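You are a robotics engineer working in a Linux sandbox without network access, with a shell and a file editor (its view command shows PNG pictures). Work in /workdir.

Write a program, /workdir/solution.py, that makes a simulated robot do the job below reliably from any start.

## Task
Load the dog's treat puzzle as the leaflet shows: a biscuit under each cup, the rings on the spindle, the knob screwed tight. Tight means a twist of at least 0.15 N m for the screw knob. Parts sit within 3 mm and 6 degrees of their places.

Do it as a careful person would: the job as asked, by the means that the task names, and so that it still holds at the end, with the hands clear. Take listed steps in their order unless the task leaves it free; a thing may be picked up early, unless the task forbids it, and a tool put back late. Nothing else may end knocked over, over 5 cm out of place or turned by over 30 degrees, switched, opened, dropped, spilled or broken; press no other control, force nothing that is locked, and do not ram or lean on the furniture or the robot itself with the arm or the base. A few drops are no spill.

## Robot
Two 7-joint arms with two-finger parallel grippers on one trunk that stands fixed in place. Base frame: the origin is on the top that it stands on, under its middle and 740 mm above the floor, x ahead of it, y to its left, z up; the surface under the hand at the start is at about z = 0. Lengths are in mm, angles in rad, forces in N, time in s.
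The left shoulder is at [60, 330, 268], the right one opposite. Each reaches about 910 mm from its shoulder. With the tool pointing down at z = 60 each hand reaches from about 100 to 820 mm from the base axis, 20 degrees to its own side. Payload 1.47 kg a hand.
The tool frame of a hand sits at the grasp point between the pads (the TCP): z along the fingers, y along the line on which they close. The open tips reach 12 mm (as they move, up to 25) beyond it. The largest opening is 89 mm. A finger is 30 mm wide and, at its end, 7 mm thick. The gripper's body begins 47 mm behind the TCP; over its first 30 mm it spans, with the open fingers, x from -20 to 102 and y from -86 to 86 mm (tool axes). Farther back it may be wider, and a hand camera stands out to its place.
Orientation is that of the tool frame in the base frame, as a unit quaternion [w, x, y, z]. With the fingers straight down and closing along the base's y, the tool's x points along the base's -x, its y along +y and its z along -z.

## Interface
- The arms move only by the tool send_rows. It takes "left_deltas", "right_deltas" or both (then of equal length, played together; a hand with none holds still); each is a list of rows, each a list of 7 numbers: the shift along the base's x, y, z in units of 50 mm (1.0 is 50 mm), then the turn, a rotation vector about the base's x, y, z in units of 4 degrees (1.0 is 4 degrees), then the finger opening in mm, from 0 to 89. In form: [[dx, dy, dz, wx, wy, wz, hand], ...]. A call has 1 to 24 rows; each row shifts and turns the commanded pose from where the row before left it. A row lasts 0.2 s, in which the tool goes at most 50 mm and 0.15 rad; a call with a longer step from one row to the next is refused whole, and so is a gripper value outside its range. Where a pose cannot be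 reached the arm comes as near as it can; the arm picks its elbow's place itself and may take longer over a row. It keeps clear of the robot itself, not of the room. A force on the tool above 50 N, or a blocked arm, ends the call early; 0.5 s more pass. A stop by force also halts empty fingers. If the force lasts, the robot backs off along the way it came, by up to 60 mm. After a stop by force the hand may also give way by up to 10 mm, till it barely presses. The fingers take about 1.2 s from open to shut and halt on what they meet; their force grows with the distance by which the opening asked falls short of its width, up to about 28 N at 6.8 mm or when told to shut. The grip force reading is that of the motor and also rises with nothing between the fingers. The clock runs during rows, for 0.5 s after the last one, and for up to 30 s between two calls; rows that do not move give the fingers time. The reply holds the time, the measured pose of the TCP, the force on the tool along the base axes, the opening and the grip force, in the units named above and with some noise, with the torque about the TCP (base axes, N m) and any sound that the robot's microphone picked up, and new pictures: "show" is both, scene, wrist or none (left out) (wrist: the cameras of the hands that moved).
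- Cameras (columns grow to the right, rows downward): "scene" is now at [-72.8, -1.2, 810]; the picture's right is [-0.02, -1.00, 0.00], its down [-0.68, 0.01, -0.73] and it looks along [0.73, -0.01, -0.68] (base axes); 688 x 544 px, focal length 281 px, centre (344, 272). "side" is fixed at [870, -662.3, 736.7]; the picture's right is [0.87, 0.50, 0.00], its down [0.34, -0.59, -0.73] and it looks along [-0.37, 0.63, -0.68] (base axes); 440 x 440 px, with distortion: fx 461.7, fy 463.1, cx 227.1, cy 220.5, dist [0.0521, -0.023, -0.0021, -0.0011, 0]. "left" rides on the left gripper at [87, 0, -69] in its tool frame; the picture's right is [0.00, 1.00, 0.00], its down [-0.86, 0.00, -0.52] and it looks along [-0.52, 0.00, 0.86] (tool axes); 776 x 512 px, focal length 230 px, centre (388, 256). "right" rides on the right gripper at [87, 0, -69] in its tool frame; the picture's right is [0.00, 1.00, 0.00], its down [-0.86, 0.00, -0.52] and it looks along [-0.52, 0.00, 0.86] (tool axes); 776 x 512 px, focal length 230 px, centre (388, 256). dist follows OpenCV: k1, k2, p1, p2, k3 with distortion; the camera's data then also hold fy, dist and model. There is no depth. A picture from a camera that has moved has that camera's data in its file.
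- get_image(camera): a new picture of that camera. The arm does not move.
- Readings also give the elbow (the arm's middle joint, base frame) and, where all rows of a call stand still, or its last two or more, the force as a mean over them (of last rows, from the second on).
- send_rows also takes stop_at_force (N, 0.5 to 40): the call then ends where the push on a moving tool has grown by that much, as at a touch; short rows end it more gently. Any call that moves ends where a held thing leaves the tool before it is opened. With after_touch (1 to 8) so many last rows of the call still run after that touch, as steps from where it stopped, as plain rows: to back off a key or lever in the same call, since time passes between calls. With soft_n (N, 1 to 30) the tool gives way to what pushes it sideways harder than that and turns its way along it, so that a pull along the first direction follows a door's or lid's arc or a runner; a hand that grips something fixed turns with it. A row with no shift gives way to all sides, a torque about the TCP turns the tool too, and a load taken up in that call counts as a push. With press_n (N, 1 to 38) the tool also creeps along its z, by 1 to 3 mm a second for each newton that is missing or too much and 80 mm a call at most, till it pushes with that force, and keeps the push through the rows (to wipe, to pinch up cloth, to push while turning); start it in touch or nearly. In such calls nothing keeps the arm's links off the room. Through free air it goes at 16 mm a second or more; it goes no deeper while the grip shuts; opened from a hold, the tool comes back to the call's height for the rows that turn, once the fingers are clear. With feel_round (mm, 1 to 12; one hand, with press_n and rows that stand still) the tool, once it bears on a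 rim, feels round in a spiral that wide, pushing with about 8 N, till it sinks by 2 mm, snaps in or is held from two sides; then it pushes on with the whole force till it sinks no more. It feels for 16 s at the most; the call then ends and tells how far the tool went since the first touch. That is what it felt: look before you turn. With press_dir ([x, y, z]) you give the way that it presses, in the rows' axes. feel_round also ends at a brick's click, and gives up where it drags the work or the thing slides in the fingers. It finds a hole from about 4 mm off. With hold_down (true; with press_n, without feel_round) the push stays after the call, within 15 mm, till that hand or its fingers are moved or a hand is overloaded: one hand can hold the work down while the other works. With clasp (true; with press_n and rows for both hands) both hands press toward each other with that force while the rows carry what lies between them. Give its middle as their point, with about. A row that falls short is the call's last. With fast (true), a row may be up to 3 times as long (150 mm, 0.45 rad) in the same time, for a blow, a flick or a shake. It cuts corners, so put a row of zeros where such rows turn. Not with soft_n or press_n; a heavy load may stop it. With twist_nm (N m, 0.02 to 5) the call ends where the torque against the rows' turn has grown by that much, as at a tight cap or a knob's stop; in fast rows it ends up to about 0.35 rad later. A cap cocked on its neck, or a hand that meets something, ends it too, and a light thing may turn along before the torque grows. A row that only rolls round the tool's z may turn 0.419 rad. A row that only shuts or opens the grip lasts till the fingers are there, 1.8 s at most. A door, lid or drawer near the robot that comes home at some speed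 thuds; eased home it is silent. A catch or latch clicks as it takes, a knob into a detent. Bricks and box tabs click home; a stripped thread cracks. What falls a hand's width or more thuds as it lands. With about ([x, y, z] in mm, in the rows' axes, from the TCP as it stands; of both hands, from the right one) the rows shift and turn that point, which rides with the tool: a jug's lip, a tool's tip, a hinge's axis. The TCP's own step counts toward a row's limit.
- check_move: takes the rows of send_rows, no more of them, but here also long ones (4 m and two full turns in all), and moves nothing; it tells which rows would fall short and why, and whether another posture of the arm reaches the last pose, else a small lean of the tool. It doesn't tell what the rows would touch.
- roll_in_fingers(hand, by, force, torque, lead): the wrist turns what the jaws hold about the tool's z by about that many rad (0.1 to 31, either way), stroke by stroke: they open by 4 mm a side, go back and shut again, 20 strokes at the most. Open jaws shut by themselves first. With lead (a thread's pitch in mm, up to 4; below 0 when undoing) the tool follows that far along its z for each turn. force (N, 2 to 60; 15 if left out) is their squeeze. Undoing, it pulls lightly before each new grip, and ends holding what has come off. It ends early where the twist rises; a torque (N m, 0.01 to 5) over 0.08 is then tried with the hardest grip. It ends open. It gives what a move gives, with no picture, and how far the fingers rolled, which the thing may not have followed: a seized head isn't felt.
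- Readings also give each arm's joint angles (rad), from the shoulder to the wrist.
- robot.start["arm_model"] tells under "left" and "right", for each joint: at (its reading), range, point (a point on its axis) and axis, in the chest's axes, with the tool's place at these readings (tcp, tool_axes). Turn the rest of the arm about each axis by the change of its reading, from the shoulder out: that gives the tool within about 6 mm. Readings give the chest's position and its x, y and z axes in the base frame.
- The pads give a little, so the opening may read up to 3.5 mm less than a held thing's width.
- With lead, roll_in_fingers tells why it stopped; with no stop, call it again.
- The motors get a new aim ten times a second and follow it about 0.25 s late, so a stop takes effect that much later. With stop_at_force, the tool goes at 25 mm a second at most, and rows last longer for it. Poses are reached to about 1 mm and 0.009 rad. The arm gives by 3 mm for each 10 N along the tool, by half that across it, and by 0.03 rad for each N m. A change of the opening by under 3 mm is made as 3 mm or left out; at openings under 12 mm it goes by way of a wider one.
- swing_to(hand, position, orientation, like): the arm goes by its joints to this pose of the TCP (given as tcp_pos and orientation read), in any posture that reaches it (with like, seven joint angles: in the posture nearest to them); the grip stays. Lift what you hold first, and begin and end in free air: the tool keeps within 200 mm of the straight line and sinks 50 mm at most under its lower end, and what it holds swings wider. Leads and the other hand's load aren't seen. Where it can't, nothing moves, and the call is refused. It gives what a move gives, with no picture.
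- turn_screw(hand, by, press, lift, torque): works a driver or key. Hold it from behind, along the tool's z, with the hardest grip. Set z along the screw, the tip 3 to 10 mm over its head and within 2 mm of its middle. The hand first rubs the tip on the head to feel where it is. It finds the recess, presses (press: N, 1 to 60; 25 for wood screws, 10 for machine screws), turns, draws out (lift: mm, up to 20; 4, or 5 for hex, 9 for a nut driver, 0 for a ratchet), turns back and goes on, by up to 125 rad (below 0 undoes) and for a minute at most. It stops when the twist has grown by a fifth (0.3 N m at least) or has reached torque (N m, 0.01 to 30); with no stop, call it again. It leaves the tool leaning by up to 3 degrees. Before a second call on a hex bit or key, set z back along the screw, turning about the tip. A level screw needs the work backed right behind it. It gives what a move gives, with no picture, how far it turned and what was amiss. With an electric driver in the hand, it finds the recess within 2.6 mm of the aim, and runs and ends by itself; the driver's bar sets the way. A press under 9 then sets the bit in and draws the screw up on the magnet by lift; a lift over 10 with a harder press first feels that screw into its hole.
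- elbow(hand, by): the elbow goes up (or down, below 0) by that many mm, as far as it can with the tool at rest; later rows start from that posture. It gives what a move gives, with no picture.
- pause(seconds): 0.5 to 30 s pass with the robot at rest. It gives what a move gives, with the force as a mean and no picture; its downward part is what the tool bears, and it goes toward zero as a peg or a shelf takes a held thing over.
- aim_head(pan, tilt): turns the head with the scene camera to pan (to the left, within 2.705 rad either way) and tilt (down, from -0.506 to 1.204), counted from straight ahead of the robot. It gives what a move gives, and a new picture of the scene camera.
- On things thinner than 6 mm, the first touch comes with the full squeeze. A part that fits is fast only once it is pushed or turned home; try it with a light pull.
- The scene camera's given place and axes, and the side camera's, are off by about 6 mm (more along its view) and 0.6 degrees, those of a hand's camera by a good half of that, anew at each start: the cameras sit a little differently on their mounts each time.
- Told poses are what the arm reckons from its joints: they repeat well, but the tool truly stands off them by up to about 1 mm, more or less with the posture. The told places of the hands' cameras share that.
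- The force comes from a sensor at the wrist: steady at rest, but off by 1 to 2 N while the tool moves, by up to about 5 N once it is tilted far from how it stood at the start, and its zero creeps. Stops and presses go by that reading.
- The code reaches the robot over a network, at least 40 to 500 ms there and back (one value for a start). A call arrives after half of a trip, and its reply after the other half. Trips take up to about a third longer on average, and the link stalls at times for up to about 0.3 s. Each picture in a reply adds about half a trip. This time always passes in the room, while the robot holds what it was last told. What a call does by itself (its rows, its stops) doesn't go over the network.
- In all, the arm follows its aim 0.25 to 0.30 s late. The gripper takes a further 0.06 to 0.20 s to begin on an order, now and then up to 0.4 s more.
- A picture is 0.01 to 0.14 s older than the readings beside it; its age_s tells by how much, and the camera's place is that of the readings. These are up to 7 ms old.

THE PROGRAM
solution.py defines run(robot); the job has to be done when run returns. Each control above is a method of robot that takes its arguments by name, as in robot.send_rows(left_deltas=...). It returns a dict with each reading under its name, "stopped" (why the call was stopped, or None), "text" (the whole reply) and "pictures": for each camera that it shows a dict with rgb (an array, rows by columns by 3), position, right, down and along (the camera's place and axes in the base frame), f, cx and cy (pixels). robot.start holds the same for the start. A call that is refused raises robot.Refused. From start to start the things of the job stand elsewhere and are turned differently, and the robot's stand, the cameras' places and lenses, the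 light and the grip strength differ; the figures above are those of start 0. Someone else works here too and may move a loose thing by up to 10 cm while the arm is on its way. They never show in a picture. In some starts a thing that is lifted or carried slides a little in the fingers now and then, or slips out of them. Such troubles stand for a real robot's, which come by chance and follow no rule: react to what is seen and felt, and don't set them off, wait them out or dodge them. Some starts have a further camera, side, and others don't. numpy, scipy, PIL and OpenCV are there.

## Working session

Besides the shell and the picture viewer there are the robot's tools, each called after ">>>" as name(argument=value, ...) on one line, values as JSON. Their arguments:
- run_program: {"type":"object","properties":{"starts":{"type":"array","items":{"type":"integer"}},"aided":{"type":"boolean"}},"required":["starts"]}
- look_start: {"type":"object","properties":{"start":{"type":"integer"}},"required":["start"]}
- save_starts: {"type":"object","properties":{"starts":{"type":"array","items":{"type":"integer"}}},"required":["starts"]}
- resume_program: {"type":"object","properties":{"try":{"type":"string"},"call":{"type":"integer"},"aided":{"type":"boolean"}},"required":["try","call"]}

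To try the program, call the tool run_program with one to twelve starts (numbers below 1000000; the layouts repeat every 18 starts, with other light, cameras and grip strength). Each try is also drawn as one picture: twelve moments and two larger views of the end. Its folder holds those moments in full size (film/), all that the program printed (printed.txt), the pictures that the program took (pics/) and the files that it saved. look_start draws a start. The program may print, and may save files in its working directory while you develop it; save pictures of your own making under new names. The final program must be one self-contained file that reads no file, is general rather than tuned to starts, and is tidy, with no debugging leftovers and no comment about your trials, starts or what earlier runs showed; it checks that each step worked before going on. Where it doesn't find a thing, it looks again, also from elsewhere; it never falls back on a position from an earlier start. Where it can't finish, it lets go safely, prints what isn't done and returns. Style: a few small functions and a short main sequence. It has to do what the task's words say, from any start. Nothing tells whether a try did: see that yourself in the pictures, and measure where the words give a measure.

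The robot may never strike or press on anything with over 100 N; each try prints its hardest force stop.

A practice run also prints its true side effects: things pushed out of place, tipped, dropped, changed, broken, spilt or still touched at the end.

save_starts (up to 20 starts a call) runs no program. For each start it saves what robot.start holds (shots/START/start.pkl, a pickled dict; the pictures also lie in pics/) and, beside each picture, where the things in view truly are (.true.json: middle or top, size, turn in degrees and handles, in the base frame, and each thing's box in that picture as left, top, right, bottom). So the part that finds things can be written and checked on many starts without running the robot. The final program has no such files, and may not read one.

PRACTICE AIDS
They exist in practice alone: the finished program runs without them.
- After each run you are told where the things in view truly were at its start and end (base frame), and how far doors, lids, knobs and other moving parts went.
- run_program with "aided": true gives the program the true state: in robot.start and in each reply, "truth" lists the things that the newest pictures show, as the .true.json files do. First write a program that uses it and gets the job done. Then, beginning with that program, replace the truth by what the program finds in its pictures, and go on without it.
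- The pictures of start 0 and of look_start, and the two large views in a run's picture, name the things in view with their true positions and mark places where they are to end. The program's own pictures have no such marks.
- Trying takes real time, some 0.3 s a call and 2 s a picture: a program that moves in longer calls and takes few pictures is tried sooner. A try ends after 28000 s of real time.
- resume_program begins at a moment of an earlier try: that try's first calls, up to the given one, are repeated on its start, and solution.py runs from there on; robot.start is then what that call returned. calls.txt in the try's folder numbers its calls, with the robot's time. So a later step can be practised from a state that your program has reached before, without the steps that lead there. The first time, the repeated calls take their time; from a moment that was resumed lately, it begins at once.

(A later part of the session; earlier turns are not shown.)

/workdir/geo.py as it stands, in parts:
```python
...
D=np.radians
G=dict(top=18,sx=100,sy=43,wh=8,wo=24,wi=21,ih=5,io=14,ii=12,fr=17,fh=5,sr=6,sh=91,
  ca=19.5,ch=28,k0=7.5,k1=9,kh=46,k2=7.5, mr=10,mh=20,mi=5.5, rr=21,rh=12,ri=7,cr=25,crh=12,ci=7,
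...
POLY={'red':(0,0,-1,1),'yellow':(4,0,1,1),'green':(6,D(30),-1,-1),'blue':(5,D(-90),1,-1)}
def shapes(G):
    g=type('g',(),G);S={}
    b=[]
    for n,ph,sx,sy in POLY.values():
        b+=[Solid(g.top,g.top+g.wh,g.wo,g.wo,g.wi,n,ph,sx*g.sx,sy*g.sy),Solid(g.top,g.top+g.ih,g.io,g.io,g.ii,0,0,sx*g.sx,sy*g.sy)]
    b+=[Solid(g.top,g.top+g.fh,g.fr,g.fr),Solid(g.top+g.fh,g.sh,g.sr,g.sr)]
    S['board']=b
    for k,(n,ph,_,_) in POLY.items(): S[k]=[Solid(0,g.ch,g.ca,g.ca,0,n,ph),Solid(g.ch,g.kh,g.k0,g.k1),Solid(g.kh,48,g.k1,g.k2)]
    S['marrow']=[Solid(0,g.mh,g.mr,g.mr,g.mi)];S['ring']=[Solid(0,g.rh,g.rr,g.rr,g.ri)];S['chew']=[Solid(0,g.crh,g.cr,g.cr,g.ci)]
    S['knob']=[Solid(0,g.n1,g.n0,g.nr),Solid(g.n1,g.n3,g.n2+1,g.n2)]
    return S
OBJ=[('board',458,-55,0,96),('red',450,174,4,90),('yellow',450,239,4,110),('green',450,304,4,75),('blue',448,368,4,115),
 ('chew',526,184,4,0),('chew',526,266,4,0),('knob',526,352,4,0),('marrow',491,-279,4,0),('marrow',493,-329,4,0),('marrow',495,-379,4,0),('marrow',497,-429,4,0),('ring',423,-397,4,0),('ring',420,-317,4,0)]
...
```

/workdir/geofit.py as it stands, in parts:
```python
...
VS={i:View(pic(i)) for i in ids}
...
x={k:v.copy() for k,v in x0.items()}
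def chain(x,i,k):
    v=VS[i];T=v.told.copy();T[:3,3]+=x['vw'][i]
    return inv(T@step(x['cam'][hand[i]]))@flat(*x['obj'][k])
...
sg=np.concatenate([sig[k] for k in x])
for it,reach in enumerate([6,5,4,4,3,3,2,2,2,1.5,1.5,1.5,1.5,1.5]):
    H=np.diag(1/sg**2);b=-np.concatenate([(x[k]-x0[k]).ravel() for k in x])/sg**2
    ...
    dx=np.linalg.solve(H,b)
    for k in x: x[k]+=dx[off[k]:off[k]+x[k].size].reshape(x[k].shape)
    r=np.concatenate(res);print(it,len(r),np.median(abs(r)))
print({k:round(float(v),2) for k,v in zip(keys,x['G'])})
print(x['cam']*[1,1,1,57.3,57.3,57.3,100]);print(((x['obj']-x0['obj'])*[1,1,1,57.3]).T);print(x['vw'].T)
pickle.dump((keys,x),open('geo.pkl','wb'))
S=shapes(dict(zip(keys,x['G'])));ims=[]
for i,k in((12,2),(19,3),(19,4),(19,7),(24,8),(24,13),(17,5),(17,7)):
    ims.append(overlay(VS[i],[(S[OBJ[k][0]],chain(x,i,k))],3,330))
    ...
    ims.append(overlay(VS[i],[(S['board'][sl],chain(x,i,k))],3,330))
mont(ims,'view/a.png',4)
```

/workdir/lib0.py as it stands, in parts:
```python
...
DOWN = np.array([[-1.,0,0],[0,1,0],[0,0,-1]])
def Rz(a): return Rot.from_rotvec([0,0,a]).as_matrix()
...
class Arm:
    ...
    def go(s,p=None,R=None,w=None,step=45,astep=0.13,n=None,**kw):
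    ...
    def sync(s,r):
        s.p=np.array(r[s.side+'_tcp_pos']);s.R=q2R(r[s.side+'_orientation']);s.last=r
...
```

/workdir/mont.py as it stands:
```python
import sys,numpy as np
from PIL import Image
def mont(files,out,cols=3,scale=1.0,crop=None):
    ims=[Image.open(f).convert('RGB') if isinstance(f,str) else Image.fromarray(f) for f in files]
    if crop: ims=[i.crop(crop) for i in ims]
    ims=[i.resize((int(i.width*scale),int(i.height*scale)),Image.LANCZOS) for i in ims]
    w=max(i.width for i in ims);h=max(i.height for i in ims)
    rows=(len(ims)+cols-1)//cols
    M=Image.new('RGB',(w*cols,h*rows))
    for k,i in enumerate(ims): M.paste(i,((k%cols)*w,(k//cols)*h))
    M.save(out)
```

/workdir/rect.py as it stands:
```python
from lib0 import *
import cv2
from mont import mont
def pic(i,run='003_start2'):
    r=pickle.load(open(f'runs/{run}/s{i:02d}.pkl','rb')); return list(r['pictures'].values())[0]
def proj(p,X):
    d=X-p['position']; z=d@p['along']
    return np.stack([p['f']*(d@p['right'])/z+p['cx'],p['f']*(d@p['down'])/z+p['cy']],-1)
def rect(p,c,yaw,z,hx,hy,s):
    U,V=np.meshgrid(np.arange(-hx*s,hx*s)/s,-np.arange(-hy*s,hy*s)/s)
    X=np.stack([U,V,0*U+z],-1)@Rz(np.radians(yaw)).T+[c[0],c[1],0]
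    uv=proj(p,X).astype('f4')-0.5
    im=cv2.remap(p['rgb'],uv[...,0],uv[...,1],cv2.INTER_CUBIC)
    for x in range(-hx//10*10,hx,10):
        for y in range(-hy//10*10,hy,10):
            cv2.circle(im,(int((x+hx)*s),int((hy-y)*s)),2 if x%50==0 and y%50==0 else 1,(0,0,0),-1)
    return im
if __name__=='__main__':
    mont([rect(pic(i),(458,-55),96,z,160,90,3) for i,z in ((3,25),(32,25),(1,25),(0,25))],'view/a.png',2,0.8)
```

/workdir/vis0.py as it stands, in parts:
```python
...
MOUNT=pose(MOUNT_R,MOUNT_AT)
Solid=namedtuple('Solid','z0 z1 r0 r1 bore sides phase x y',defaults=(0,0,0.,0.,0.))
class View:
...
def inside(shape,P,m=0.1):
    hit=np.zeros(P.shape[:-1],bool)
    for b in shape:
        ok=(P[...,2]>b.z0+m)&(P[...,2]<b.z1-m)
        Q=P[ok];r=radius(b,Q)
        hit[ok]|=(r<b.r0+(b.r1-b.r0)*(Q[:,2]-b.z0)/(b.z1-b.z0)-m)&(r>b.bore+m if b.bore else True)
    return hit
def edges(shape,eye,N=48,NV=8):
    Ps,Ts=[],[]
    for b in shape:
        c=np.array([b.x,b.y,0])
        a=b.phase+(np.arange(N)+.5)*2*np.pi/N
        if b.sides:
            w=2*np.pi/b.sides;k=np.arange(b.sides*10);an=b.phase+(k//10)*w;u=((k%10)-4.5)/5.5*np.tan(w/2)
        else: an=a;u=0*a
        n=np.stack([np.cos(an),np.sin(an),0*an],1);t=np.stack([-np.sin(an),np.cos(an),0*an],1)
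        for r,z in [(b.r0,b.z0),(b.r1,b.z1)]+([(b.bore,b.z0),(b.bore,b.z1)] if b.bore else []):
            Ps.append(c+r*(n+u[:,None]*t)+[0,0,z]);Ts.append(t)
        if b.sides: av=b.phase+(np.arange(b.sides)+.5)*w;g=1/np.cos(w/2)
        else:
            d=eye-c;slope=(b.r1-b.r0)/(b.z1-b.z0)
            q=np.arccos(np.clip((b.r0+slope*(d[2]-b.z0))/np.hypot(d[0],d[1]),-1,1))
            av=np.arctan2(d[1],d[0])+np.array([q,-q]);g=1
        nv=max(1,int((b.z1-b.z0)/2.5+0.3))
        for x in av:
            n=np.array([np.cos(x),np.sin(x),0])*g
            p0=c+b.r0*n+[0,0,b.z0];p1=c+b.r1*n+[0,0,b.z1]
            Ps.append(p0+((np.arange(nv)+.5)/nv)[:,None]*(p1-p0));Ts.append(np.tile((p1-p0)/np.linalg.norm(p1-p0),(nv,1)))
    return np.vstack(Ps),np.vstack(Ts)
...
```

View /workdir/view/a.png

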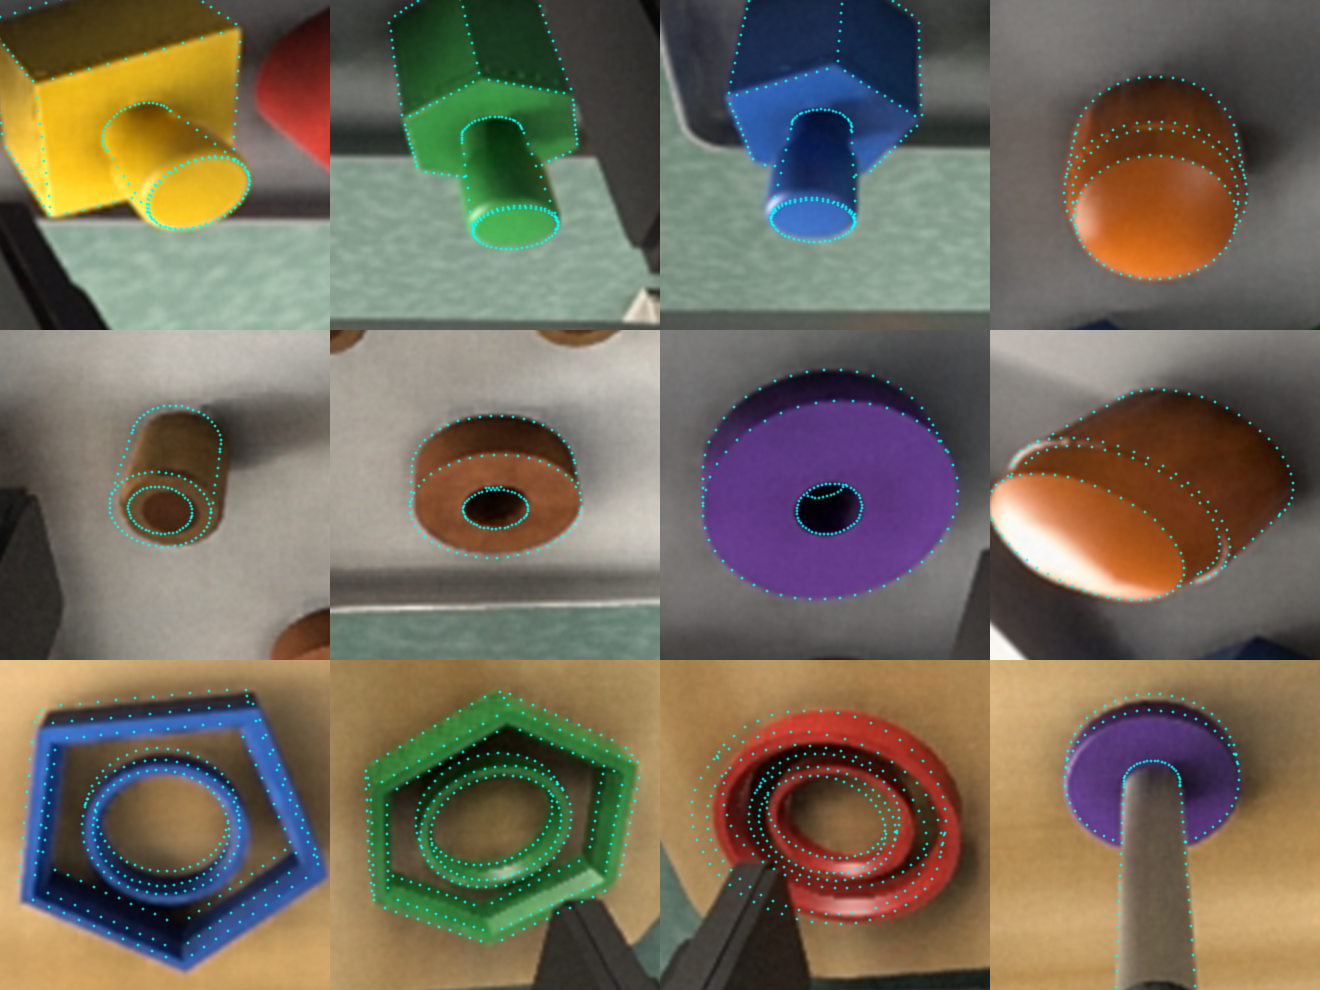

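```bash
cd /workdir; python3 - <<'E'
import re
s=open('geo.py').read()
s=s.replace("sx=100,sy=43,","redx=-98,redy=42,yellowx=98,yellowy=42,greenx=-98,greeny=-42,bluex=98,bluey=-42,")
s=s.replace("for n,ph,sx,sy in POLY.values():","for k,(n,ph,sx,sy) in POLY.items():").replace("sx*g.sx","G[k+'x']").replace("sy*g.sy","G[k+'y']")
s=s.replace("('blue',448,368,4,115)","('blue',450,369,4,115)").replace("top=18","top=20")
s=s.replace("S['marrow']=[Solid(0,g.mh,g.mr,g.mr,g.mi)]","S['marrow']=[Solid(0,g.mh-1.5,g.mr,g.mr),Solid(g.mh-1.5,g.mh,g.mr,g.mr-1.5,g.mi)]")
open('geo.py','w').write(s)
s=open('geofit.py').read()
s=s.replace("[6,5,4,4,3,3,2,2,2,1.5,1.5,1.5,1.5,1.5]","[8,8,6,6,6,5,5,5,4,4,4,4,3,3,3,3,3,3,2,2,2,2,2,2,2,1.5,1.5,1.5,1.5,1.5]").replace("it>=3","it>=5").replace("mr=9.7","mr=10,kh=46,k2=8").replace("print(it,len(r),np.median(abs(r)))","it%5==4 and print(it,len(r),np.median(abs(r)))").replace(";print(x['vw'].T)",";print(x['vw'].std(0))")
open('geofit.py','w').write(s)
E
time python3 geofit.py
```

```text
4 44627 1.2410232165444903
9 44416 0.6816949068505749
14 43416 0.5637579821917286
19 40622 0.4621616668400935
24 41635 0.4200474534663057
29 39441 0.36758408860307357
{'top': 20.63, 'redx': -97.79, 'redy': 41.71, 'yellowx': 98.22, 'yellowy': 41.7, 'greenx': -97.79, 'greeny': -42.05, 'bluex': 98.09, 'bluey': -42.2, 'wh': 7.88, 'wo': 24.24, 'wi': 21.46, 'ih': 4.83, 'io': 14.8, 'ii': 11.93, 'fr': 17.77, 'fh': 5.23, 'sr': 5.97, 'sh': 91.22, 'ca': 19.42, 'ch': 27.77, 'k0': 7.13, 'k1': 9.11, 'kh': 47.66, 'k2': 8.99, 'mr': 9.91, 'mh': 19.11, 'mi': 5.35, 'rr': 20.9, 'rh': 10.53, 'ri': 8.13, 'cr': 24.6, 'crh': 11.59, 'ci': 6.33, 'nr': 17.65, 'n1': 18.87, 'n2': 15.05, 'n3': 23.83, 'n0': 17.4}
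[[-0.06 -0.12 -1.06  0.24  0.24 -0.27  0.  ]
 [-2.95 -1.01 -7.2   0.39  0.43  0.14 -0.  ]]
[[ 0.24 -0.08 -0.   -0.01  0.02 -0.1  -0.09 -0.1  -0.35 -0.15  0.    0.15  0.2   0.17]
 [ 1.06  0.67  0.6   0.52  0.38  0.45  0.35  0.37  0.37  0.38  0.47  0.39  0.04  0.08]
 [ 0.11 -0.13 -0.09 -0.06 -0.02  0.09  0.09 -0.02 -0.09  0.08  0.06 -0.   -0.06  0.02]
 [ 0.02  0.   -0.03 -0.    0.01  0.   -0.   -0.   -0.    0.    0.   -0.   -0.    0.  ]]
[0.22 0.21 0.1 ]
real	0m37.814s
user	0m57.401s
sys	0m0.455s
```

View /workdir/view/a.png

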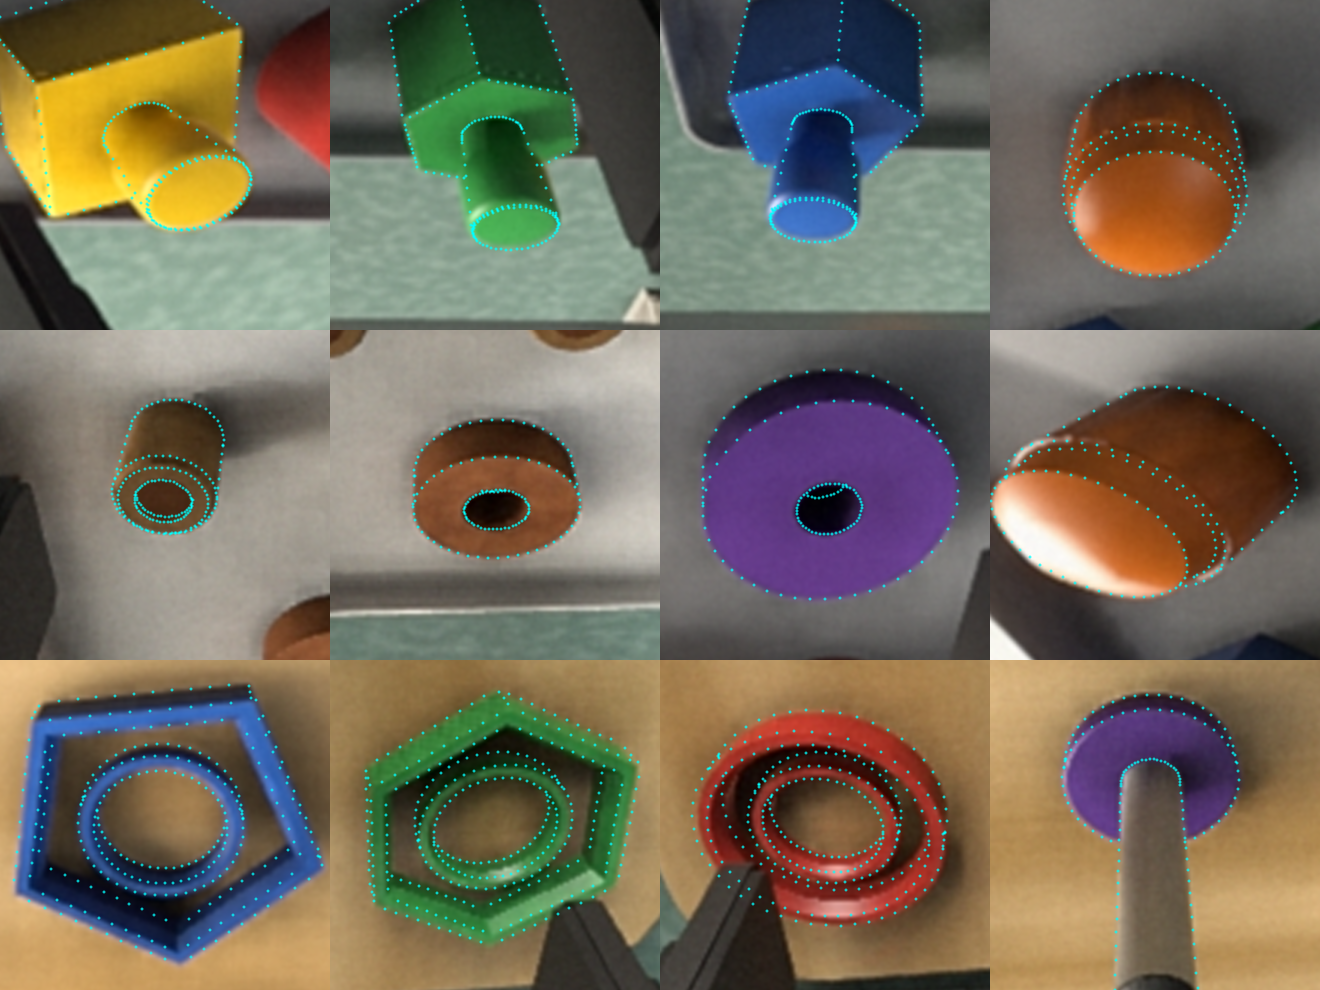

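```bash
cd /workdir; python3 - <<'E'
s=open('geofit.py').read()
s=s.replace("def chain(","import sys\nx=pickle.load(open('geo.pkl','rb'))[1]\nGAM=float(sys.argv[1])\nfor v in VS.values():\n    if GAM:\n        lin=cv2.GaussianBlur((v.rgb.astype('f4')/255)**GAM,(0,0),0.6);m=cv2.GaussianBlur(lin,(0,0),6)+0.03\n        v.gx=cv2.Scharr(lin,-1,1,0)/32;v.gy=cv2.Scharr(lin,-1,0,1)/32;k=60/m.mean(2,keepdims=True)**(1-1/GAM)/GAM;v.gx*=k;v.gy*=k\ndef chain(")
s=s.replace("[8,8,6,6,6,5,5,5,4,4,4,4,3,3,3,3,3,3,2,2,2,2,2,2,2,1.5,1.5,1.5,1.5,1.5]","[2]*10+[1.5]*10").replace("it>=5","it>=0").replace("pickle.dump((keys,x),open('geo.pkl','wb'))","").replace("x[k]+=dx[","x[k]+=1.7*dx[").replace("it%5==4","it%10==9")
s=s.replace("for i,k in((12,2),(19,3),(19,4),(19,7),(24,8),(24,13),(17,5),(17,7)):","for i,k in ():")
s=s.replace("3,330))\nmont(ims,'view/a.png',4)","6,640))\nmont(ims,'view/a.png',2)")
open('geofit2.py','w').write(s)
E
for g in 0 2.2 1; do python3 geofit2.py $g; done
```

```text
9 43355 0.31616522069999586
19 40704 0.2936873187717894
{'top': 20.41, 'redx': -98.08, 'redy': 41.92, 'yellowx': 97.97, 'yellowy': 41.91, 'greenx': -98.08, 'greeny': -42.11, 'bluex': 97.97, 'bluey': -42.06, 'wh': 7.83, 'wo': 24.32, 'wi': 21.65, 'ih': 4.87, 'io': 14.82, 'ii': 11.88, 'fr': 17.73, 'fh': 5.59, 'sr': 6.01, 'sh': 91.08, 'ca': 19.41, 'ch': 27.56, 'k0': 7.15, 'k1': 9.02, 'kh': 47.68, 'k2': 8.99, 'mr': 9.92, 'mh': 19.29, 'mi': 5.34, 'rr': 20.92, 'rh': 10.92, 'ri': 8.3, 'cr': 24.62, 'crh': 11.47, 'ci': 6.32, 'nr': 17.74, 'n1': 17.03, 'n2': 15.05, 'n3': 23.68, 'n0': 17.46}
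[[-0.09 -0.14 -0.95  0.28  0.25 -0.29  0.  ]
 [-2.02 -1.14 -8.33  0.37  0.08  0.13  0.  ]]
[[ 0.37 -0.08 -0.02 -0.03 -0.04 -0.08 -0.07 -0.11 -0.25 -0.08  0.04  0.19  0.25  0.12]
 [ 1.07  0.58  0.57  0.46  0.36  0.45  0.37  0.41  0.52  0.41  0.3   0.16  0.09  0.27]
 [ 0.04 -0.07 -0.12 -0.11 -0.    0.01  0.03 -0.08  0.09  0.08  0.04  0.03 -0.04  0.08]
 [ 0.01  0.   -0.03  0.    0.    0.   -0.   -0.   -0.    0.    0.   -0.   -0.    0.  ]]
[0.24 0.22 0.11]
9 37372 0.2660305360861096
19 35474 0.2462235156700508
{'top': 20.31, 'redx': -98.0, 'redy': 41.98, 'yellowx': 98.0, 'yellowy': 41.98, 'greenx': -97.98, 'greeny': -42.08, 'bluex': 98.02, 'bluey': -41.99, 'wh': 8.15, 'wo': 24.24, 'wi': 21.84, 'ih': 5.21, 'io': 14.63, 'ii': 12.54, 'fr': 17.69, 'fh': 6.04, 'sr': 6.02, 'sh': 91.18, 'ca': 19.39, 'ch': 27.86, 'k0': 7.29, 'k1': 8.79, 'kh': 47.9, 'k2': 8.76, 'mr': 10.04, 'mh': 19.53, 'mi': 5.41, 'rr': 21.0, 'rh': 11.3, 'ri': 8.62, 'cr': 24.54, 'crh': 11.86, 'ci': 6.62, 'nr': 17.78, 'n1': 17.21, 'n2': 14.96, 'n3': 23.93, 'n0': 17.62}
[[-0.07 -0.08 -1.16  0.25  0.25 -0.29  0.  ]
 [-2.   -1.1  -8.5   0.34  0.07  0.13  0.  ]]
[[ 0.42 -0.1  -0.03 -0.1  -0.08 -0.09 -0.11 -0.1  -0.25 -0.08  0.05  0.19  0.26  0.13]
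 [ 1.02  0.66  0.53  0.53  0.44  0.5   0.42  0.28  0.47  0.42  0.29  0.15  0.08  0.32]
 [ 0.08 -0.15 -0.08 -0.08 -0.03 -0.03 -0.03 -0.01  0.1   0.09  0.03  0.02 -0.03  0.09]
 [ 0.    0.    0.02  0.01  0.02 -0.   -0.   -0.   -0.    0.   -0.   -0.   -0.    0.  ]]
[0.24 0.22 0.12]
9 40256 0.2973996096174075
19 38055 0.2730315294106742
{'top': 20.47, 'redx': -98.06, 'redy': 41.98, 'yellowx': 97.95, 'yellowy': 41.93, 'greenx': -98.06, 'greeny': -42.09, 'bluex': 97.96, 'bluey': -42.05, 'wh': 7.88, 'wo': 24.25, 'wi': 21.84, 'ih': 5.02, 'io': 14.71, 'ii': 11.88, 'fr': 17.78, 'fh': 5.69, 'sr': 6.02, 'sh': 91.16, 'ca': 19.41, 'ch': 27.77, 'k0': 7.18, 'k1': 8.86, 'kh': 47.81, 'k2': 8.84, 'mr': 10.0, 'mh': 19.42, 'mi': 5.38, 'rr': 20.97, 'rh': 11.1, 'ri': 8.45, 'cr': 24.58, 'crh': 11.7, 'ci': 6.45, 'nr': 17.76, 'n1': 16.94, 'n2': 15.03, 'n3': 23.82, 'n0': 17.52}
[[-0.11 -0.08 -1.08  0.27  0.25 -0.29  0.  ]
 [-1.99 -1.09 -8.44  0.36  0.07  0.13  0.  ]]
[[ 0.41 -0.05 -0.01 -0.05 -0.05 -0.07 -0.09 -0.13 -0.24 -0.07  0.05  0.2   0.22  0.11]
 [ 1.05  0.63  0.51  0.47  0.4   0.47  0.39  0.35  0.48  0.41  0.28  0.13  0.07  0.28]
 [ 0.08 -0.13 -0.11 -0.09 -0.05  0.    0.01 -0.03  0.11  0.08  0.03  0.02 -0.04  0.09]
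 [ 0.02  0.   -0.    0.01 -0.    0.   -0.   -0.   -0.    0.   -0.   -0.   -0.    0.  ]]
[0.24 0.22 0.12]
```

View /workdir/view/a.png

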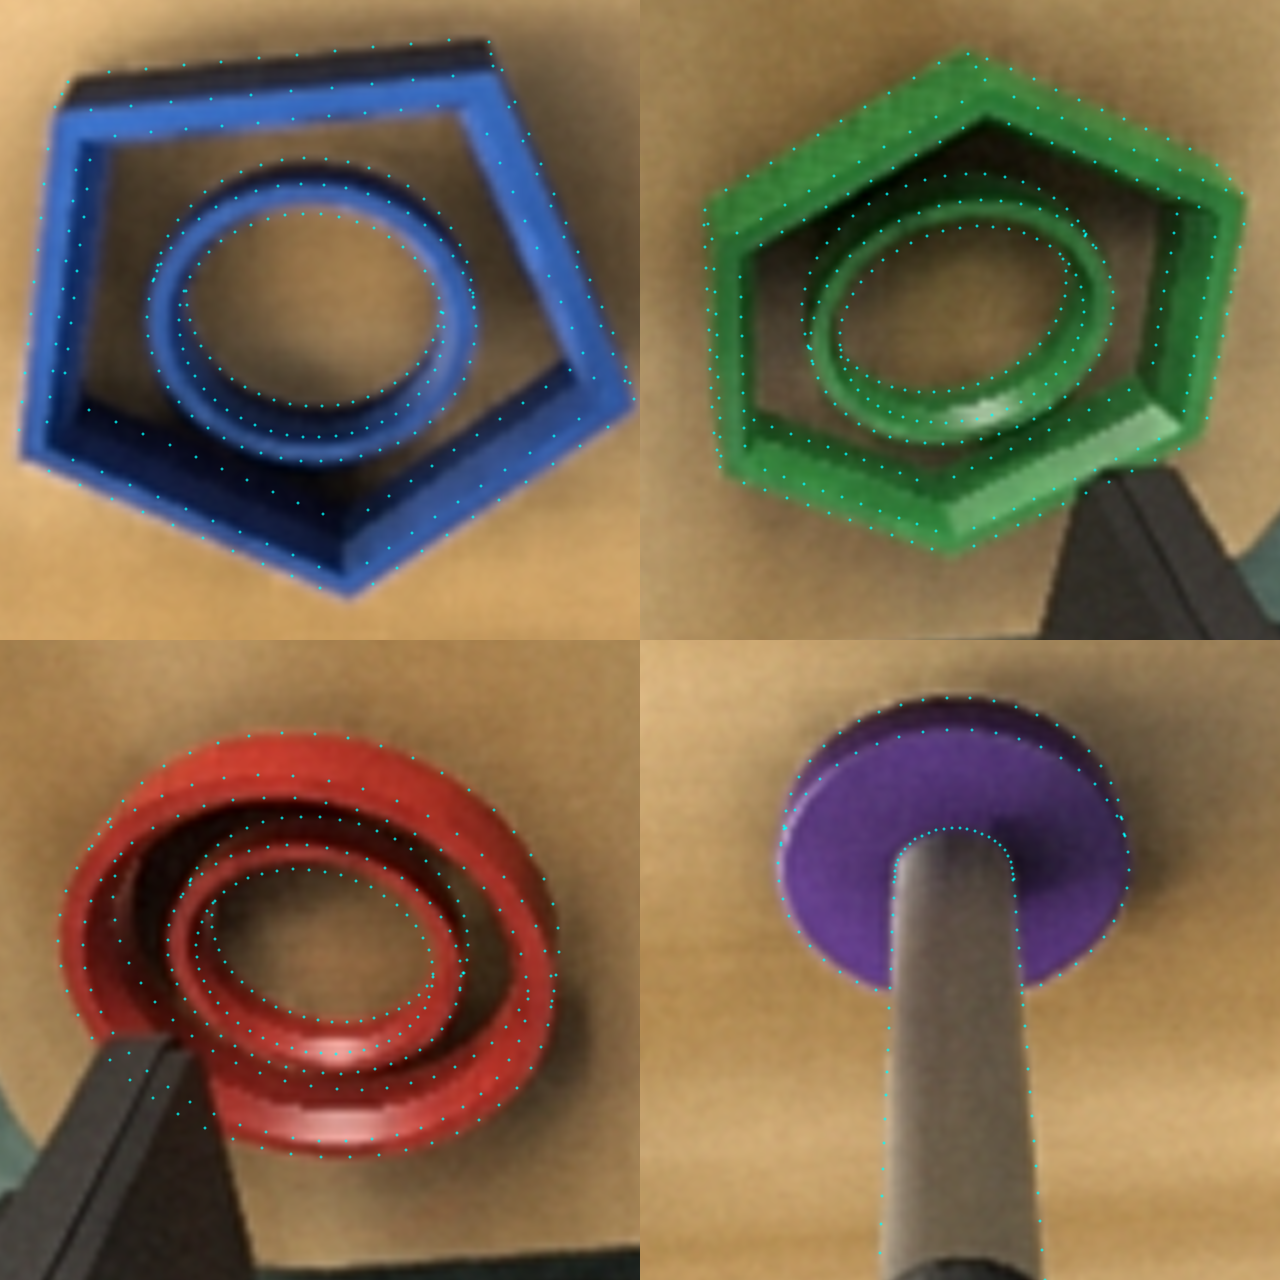

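```bash
cd /workdir; python3 - <<'E'
s=open('vis0.py').read()
s=s.replace("'z0 z1 r0 r1 bore sides phase x y',defaults=(0,0,0.,0.,0.)","'z0 z1 r0 r1 bore sides phase x y flare',defaults=(0,0,0.,0.,0.,0.)")
s=s.replace("(r>b.bore+m if b.bore else True)","(r>b.bore+b.flare*(Q[:,2]-b.z0)/(b.z1-b.z0)+m if b.bore else True)").replace("(b.bore,b.z1)]","(b.bore+b.flare,b.z1)]")
open('vis0.py','w').write(s)
s=open('geo.py').read()
s=s.replace("G[k+'y']),Solid","G[k+'y'],g.wf),Solid").replace("G[k+'y'])]","G[k+'y'],g.jf)]").replace("n0=18)","n0=18,wf=1.5,jf=1.5)")
open('geo.py','w').write(s)
s=open('geofit2.py').read()
s=s.replace("GAM=float","x['G']=np.r_[x['G'],1.6,1.5];x['G'][keys.index('wi')]=20.3;x['G'][keys.index('ii')]=11.5\nGAM=float").replace("[2]*10+[1.5]*10","[2]*15+[1.5]*15")
open('geofit2.py','w').write(s)
E
python3 geofit2.py 2.2 | head -6
```

```text
9 38065 0.24666265204205293
19 36164 0.22591534088355253
29 36170 0.22603649410554721
{'top': 20.57, 'redx': -98.0, 'redy': 41.97, 'yellowx': 97.97, 'yellowy': 41.95, 'greenx': -97.99, 'greeny': -42.08, 'bluex': 98.02, 'bluey': -41.99, 'wh': 7.94, 'wo': 24.26, 'wi': 20.16, 'ih': 4.99, 'io': 14.63, 'ii': 11.66, 'fr': 17.77, 'fh': 5.74, 'sr': 6.01, 'sh': 91.13, 'ca': 19.39, 'ch': 27.86, 'k0': 7.29, 'k1': 8.79, 'kh': 47.91, 'k2': 8.76, 'mr': 10.04, 'mh': 19.57, 'mi': 5.41, 'rr': 21.0, 'rh': 11.31, 'ri': 8.62, 'cr': 24.54, 'crh': 11.87, 'ci': 6.62, 'nr': 17.78, 'n1': 17.21, 'n2': 14.96, 'n3': 23.93, 'n0': 17.62, 'wf': 1.68, 'jf': 1.01}
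[[-0.08 -0.06 -1.18  0.25  0.25 -0.29  0.  ]
 [-2.   -1.   -8.52  0.37  0.07  0.13  0.  ]]
```

>>> save_starts(starts=[18,19,20,21,22,23,24,25,26,27,28,29,30,31,32,33,34,35])

```text
shots/18: start.pkl, pics/000_scene.true.json, pics/000_right.true.json, pics/000_left.true.json, pics/000_side.true.json
shots/19: start.pkl, pics/000_scene.true.json, pics/000_right.true.json, pics/000_left.true.json, pics/000_side.true.json
shots/20: start.pkl, pics/000_scene.true.json, pics/000_right.true.json, pics/000_left.true.json, pics/000_side.true.json
shots/21: start.pkl, pics/000_scene.true.json, pics/000_right.true.json, pics/000_left.true.json, pics/000_side.true.json
shots/22: start.pkl, pics/000_scene.true.json, pics/000_right.true.json, pics/000_left.true.json, pics/000_side.true.json
shots/23: start.pkl, pics/000_scene.true.json, pics/000_right.true.json, pics/000_left.true.json, pics/000_side.true.json
shots/24: start.pkl, pics/000_scene.true.json, pics/000_right.true.json, pics/000_left.true.json, pics/000_side.true.json
shots/25: start.pkl, pics/000_scene.true.json, pics/000_right.true.json, pics/000_left.true.json, pics/000_side.true.json
shots/26: start.pkl, pics/000_scene.true.json, pics/000_right.true.json, pics/000_left.true.json, pics/000_side.true.json
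shots/27: start.pkl, pics/000_scene.true.json, pics/000_right.true.json, pics/000_left.true.json, pics/000_side.true.json
shots/28: start.pkl, pics/000_scene.true.json, pics/000_right.true.json, pics/000_left.true.json, pics/000_side.true.json
shots/29: start.pkl, pics/000_scene.true.json, pics/000_right.true.json, pics/000_left.true.json, pics/000_side.true.json
shots/30: start.pkl, pics/000_scene.true.json, pics/000_right.true.json, pics/000_left.true.json, pics/000_side.true.json
shots/31: start.pkl, pics/000_scene.true.json, pics/000_right.true.json, pics/000_left.true.json, pics/000_side.true.json
shots/32: start.pkl, pics/000_scene.true.json, pics/000_right.true.json, pics/000_left.true.json, pics/000_side.true.json
shots/33: start.pkl, pics/000_scene.true.json, pics/000_right.true.json, pics/000_left.true.json, pics/000_side.true.json
shots/34: start.pkl, pics/000_scene.true.json, pics/000_right.true.json, pics/000_left.true.json, pics/000_side.true.json
shots/35: start.pkl, pics/000_scene.true.json, pics/000_right.true.json, pics/000_left.true.json, pics/000_side.true.json
```

```bash
cd /workdir; cat lib0.py > solution.py; cat >> solution.py <<'E'
def tip(w): return 12+np.sqrt(55**2-(w/2-9)**2)-42.04
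def run(robot):
    L=Arm(robot,'left');R=Arm(robot,'right')
    n=[0]
    def truth(cam='side'): return robot.get_image(camera=cam)['truth']
    def shot(A,tag=''):
        r=A.go(n=2,show='wrist');k=A.side
        print(n[0],tag,'t',r['clock'],r[k+'_tcp_pos'],'F',r[k+'_contact_force'],'M',r[k+'_moment'],'w',r[k+'_width'],'g',r[k+'_grasp_force'])
        pickle.dump(r,open(f's{n[0]:02d}.pkl','wb'));n[0]+=1
        return r
    def near(r,name,p):
        c=[t for t in r['truth'] if t['name']==name]
        return min(c,key=lambda t:np.linalg.norm(np.array(t['centre'][:2])-p[:2]))
    def touch(A,dz,f=4):
        r=A.go(A.p-[0,0,dz],step=4,stop_at_force=f);k=A.side
        print('  touch',r[k+'_tcp_pos'],r[k+'_contact_force'],[l for l in r['text'].split('\n') if 'sound' in l or 'heard' in l])
        return r
    def pick(A,name,p,yaw,w,ztip,opening):
        A.go([*A.p[:2],150]);A.go([p[0],p[1],150],Rz(np.radians(yaw))@DOWN,opening)
        A.go([p[0],p[1],90])
        t=near(shot(A,'over '+name),name,p)
        A.go([*t['centre'][:2],ztip+tip(w)],step=25)
        shot(A,'open')
        A.go(w=w-8,n=1)
        shot(A,'shut')
        A.go([*A.p[:2],150],step=25)
        shot(A,'up')
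        return t
    T=truth();B=[t for t in T if t['name']=='puzzle board'][0]
    by=B['yaw'];bc=np.array([*B['centre'][:2],0])
    seats={k:bc+Rz(np.radians(by))@[x,y,0] for k,(x,y) in dict(red=(-98,42),yellow=(98,42),green=(-98,-42),blue=(98,-42)).items()}
    L.go([450,330,250],Rz(1.57)@DOWN);R.go([450,-330,250],Rz(-1.57)@DOWN)
    L.go([450,330,250],Rz(3.1)@DOWN);R.go([450,-330,250],Rz(-3.1)@DOWN)
    def release(A,w,name):
        A.go(w=w+12,n=1);A.go([*A.p[:2],150],step=25)
        r=shot(A,'after');print('   ->',near(r,name,A.p))
    for m,(k,s) in zip([t for t in T if t['name']=='marrow biscuit'],seats.items()):
        pick(R,m['name'],m['centre'],-175,20,14,36)
        R.go([*s[:2],150]);R.go([*s[:2],20+10+tip(20)+12]);shot(R,'hover')
        touch(R,16);shot(R,'down');release(R,20,m['name']);print('seat',s)
    R.go([450,-330,200])
    for k,s in seats.items():
        m=[t for t in T if t['name']==k+' puzzle cup'][0]
        t=pick(L,m['name'],m['centre'],175,18,4+31,40)
        sym=dict(red=360,yellow=90,green=60,blue=72)[k]
        d=0 if k=='red' else (by-t['yaw']+sym/2)%sym-sym/2
        L.go([*s[:2],150],Rz(np.radians(175+d))@DOWN);L.go([*s[:2],20+31+tip(18)+24]);shot(L,'hover')
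        touch(L,28);shot(L,'down');release(L,18,m['name']);print('seat',s)
    L.go([450,330,200],Rz(3.1)@DOWN)
    rb=[t for t in T if t['name']=='ring biscuit'];cr=[t for t in T if t['name']=='chew ring']
    for i,(A,m,w) in enumerate([(R,rb[0],42),(L,cr[0],50),(R,rb[1],42),(L,cr[1],50)]):
        sg=1 if A is L else -1
        pick(A,m['name'],m['centre'],175*sg,w,6,w+14)
        A.go([*bc[:2],150]);A.go([*bc[:2],91+2+tip(w)+5]);shot(A,'hover')
        r=touch(A,5+91-26-12*i+3);shot(A,'down')
        if A.p[2]>105:
            r=robot.send_rows(**{A.side+'_deltas':[[0,0,0,0,0,0,A.w]]*4},press_n=8,feel_round=4);print(r['text'][:300]);A.sync(r)
            r=touch(A,max(3,A.p[2]-(26+12*i+2+tip(w))+3));shot(A,'down')
        release(A,w,m['name'])
        A.go([450,330*sg,200])
    m=[t for t in T if t['name']=='screw knob'][0]
    pick(L,m['name'],m['centre'],135,36,7,52)
    L.go([*bc[:2],150]);L.go([*bc[:2],91+3+tip(36)+5]);shot(L,'hover')
    r=touch(L,25);shot(L,'down')
    for i in range(3):
        r=robot.roll_in_fingers(hand='left',by=30,force=15,torque=0.2,lead=2.5);print([l for l in r['text'].split('\n') if not l.startswith(('right_','chest'))],[k for k in r]);L.sync(r);L.w=r['left_width']
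        r=shot(L,'rolled');print(near(r,'screw knob',L.p))
    release(L,36,m['name'])
E
```

```text
(no output)
```

>>> run_program(starts=[2], aided=true)

```text
start 2: the program ran to its end; ended at 458 s after 260 calls; force stops 1, the hardest at 50 N; side effects: none; picture: runs/005_start2/film.png
truly, at the start (base frame, mm): puzzle board middle [458.0, -55.0, 46.0], turned 96.0 degrees; marrow biscuit middle [497.0, -429.0, 14.0], turned 92.0 degrees; red puzzle cup middle [450.0, 174.0, 28.0], turned 90.0 degrees; marrow biscuit middle [495.0, -379.0, 14.0], turned 92.0 degrees; yellow puzzle cup middle [450.0, 239.0, 28.0], turned 110.0 degrees; marrow biscuit middle [493.0, -329.0, 14.0], turned 92.0 degrees; green puzzle cup middle [450.0, 304.0, 28.0], turned 75.0 degrees; marrow biscuit middle [491.0, -279.0, 14.0], turned 92.0 degrees; blue puzzle cup middle [448.0, 368.0, 28.0], turned 115.0 degrees; ring biscuit middle [423.0, -397.0, 10.0], turned 92.0 degrees; chew ring middle [526.0, 184.0, 10.0], turned 90.0 degrees; ring biscuit middle [420.0, -317.0, 10.0], turned 92.0 degrees; chew ring middle [526.0, 266.0, 10.0], turned 90.0 degrees; screw knob middle [526.0, 352.0, 18.0], turned 90.0 degrees; treat tray middle [454.0, -356.0, 7.0], turned 92.0 degrees; parts tray middle [490.0, 272.0, 7.0], turned 90.0 degrees
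truly, at the end (base frame, mm): puzzle board middle [460.0, -52.0, 46.0], turned 96.0 degrees; marrow biscuit middle [429.0, -441.0, 14.0], turned 6.0 degrees; red puzzle cup middle [429.0, -154.0, 45.0], turned 91.0 degrees; marrow biscuit middle [429.0, -154.0, 31.0], turned 93.0 degrees; yellow puzzle cup middle [407.0, 40.0, 45.0], turned 96.0 degrees; marrow biscuit middle [406.0, 40.0, 31.0], turned 93.0 degrees; green puzzle cup middle [512.0, -147.0, 52.0], turned 97.0 degrees; marrow biscuit middle [513.0, -144.0, 30.0], turned 154.0 degrees; blue puzzle cup middle [489.0, 50.0, 45.0], turned 96.0 degrees; ring biscuit middle [422.0, -404.0, 10.0], turned 87.0 degrees; chew ring middle [461.0, -52.0, 33.0], turned 90.0 degrees; ring biscuit middle [460.0, -52.0, 45.0], turned 92.0 degrees; chew ring middle [460.0, -52.0, 57.0], turned 91.0 degrees; screw knob middle [456.0, -94.0, 37.0], turned 179.0 degrees; treat tray middle [454.0, -356.0, 7.0], turned 92.0 degrees; leaflet middle [190.0, 3.0, 133.0], turned 89.0 degrees
th: 0.0', 'left_grasp_force: 21.5', 'left_joint angles: [0.557, 0.417, 0.239, 1.838, -0.124, 0.904, -0.112]', 'left_elbow: [194.0, 232.0, 515.0]', 'head pan, tilt: [0.019, 0.948]', 'stops so far: 1, the hardest at 50 N', 'fingers rolled: 0.0', 'strokes: 0', 'stopped: the jaws are shut, and hold nothing'] ['stopped', 'text', 'clock', 'left_tcp_pos', 'left_orientation', 'left_contact_force', 'left_mean force', 'left_moment', 'left_width', 'left_grasp_force', 'left_joint angles', 'left_elbow', 'right_tcp_pos', 'right_orientation', 'right_contact_force', 'right_mean force', 'right_moment', 'right_width', 'right_grasp_force', 'right_joint angles', 'right_elbow', 'chest position', 'chest axes', 'head pan, tilt', 'stops so far', 'fingers rolled',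 'strokes', 'truth', 'pictures']
94 rolled t 450.0 [458.8, -56.4, 115.9] F [-0.5, -0.5, 0.6] M [0.07, -0.08, 0.01] w 0.0 g 21.2
{'name': 'screw knob', 'centre': [456.0, -94.0, 37.0], 'size': [36.0, 36.0, 28.0], 'yaw': 179.0, 'tilt': 150, 'foot_top_z': [15.0, 60.0]}
['clock: 452.4', 'left_tcp_pos: [458.8, -56.4, 115.9]', 'left_orientation: [-0.001, 0.886, -0.464, 0.0]', 'left_contact_force: [-0.6, -0.4, 0.4]', 'left_mean force: [-0.58, -0.39, 0.55]', 'left_moment: [0.05, -0.09, 0.01]', 'left_width: 0.0', 'left_grasp_force: 21.0', 'left_joint angles: [0.557, 0.417, 0.239, 1.838, -0.124, 0.904, -0.112]', 'left_elbow: [194.0, 232.0, 515.0]', 'head pan, tilt: [0.019, 0.948]', 'stops so far: 1, the hardest at 50 N', 'fingers rolled: 0.0', 'strokes: 0', 'stopped: the jaws are shut, and hold nothing'] ['stopped', 'text', 'clock', 'left_tcp_pos', 'left_orientation', 'left_contact_force', 'left_mean force', 'left_moment', 'left_width', 'left_grasp_force', 'left_joint angles', 'left_elbow', 'right_tcp_pos', 'right_orientation', 'right_contact_force', 'right_mean force', 'right_moment', 'right_width', 'right_grasp_force', 'right_joint angles', 'right_elbow', 'chest position', 'chest axes', 'head pan, tilt', 'stops so far', 'fingers rolled', 'strokes', 'truth', 'pictures']
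95 rolled t 453.6 [458.8, -56.4, 115.9] F [-0.4, -0.7, 0.4] M [0.1, -0.06, 0.01] w 0.0 g 21.2
{'name': 'screw knob', 'centre': [456.0, -94.0, 37.0], 'size': [36.0, 36.0, 28.0], 'yaw': 179.0, 'tilt': 150, 'foot_top_z': [15.0, 60.0]}
96 after t 457.8 [458.5, -56.5, 149.8] F [-0.4, -0.5, 0.4] M [0.07, -0.06, 0.01] w 48.0 g 0.0
   -> {'name': 'screw knob', 'centre': [456.0, -94.0, 37.0], 'size': [36.0, 36.0, 28.0], 'yaw': 179.0, 'tilt': 150, 'foot_top_z': [15.0, 60.0]}
```

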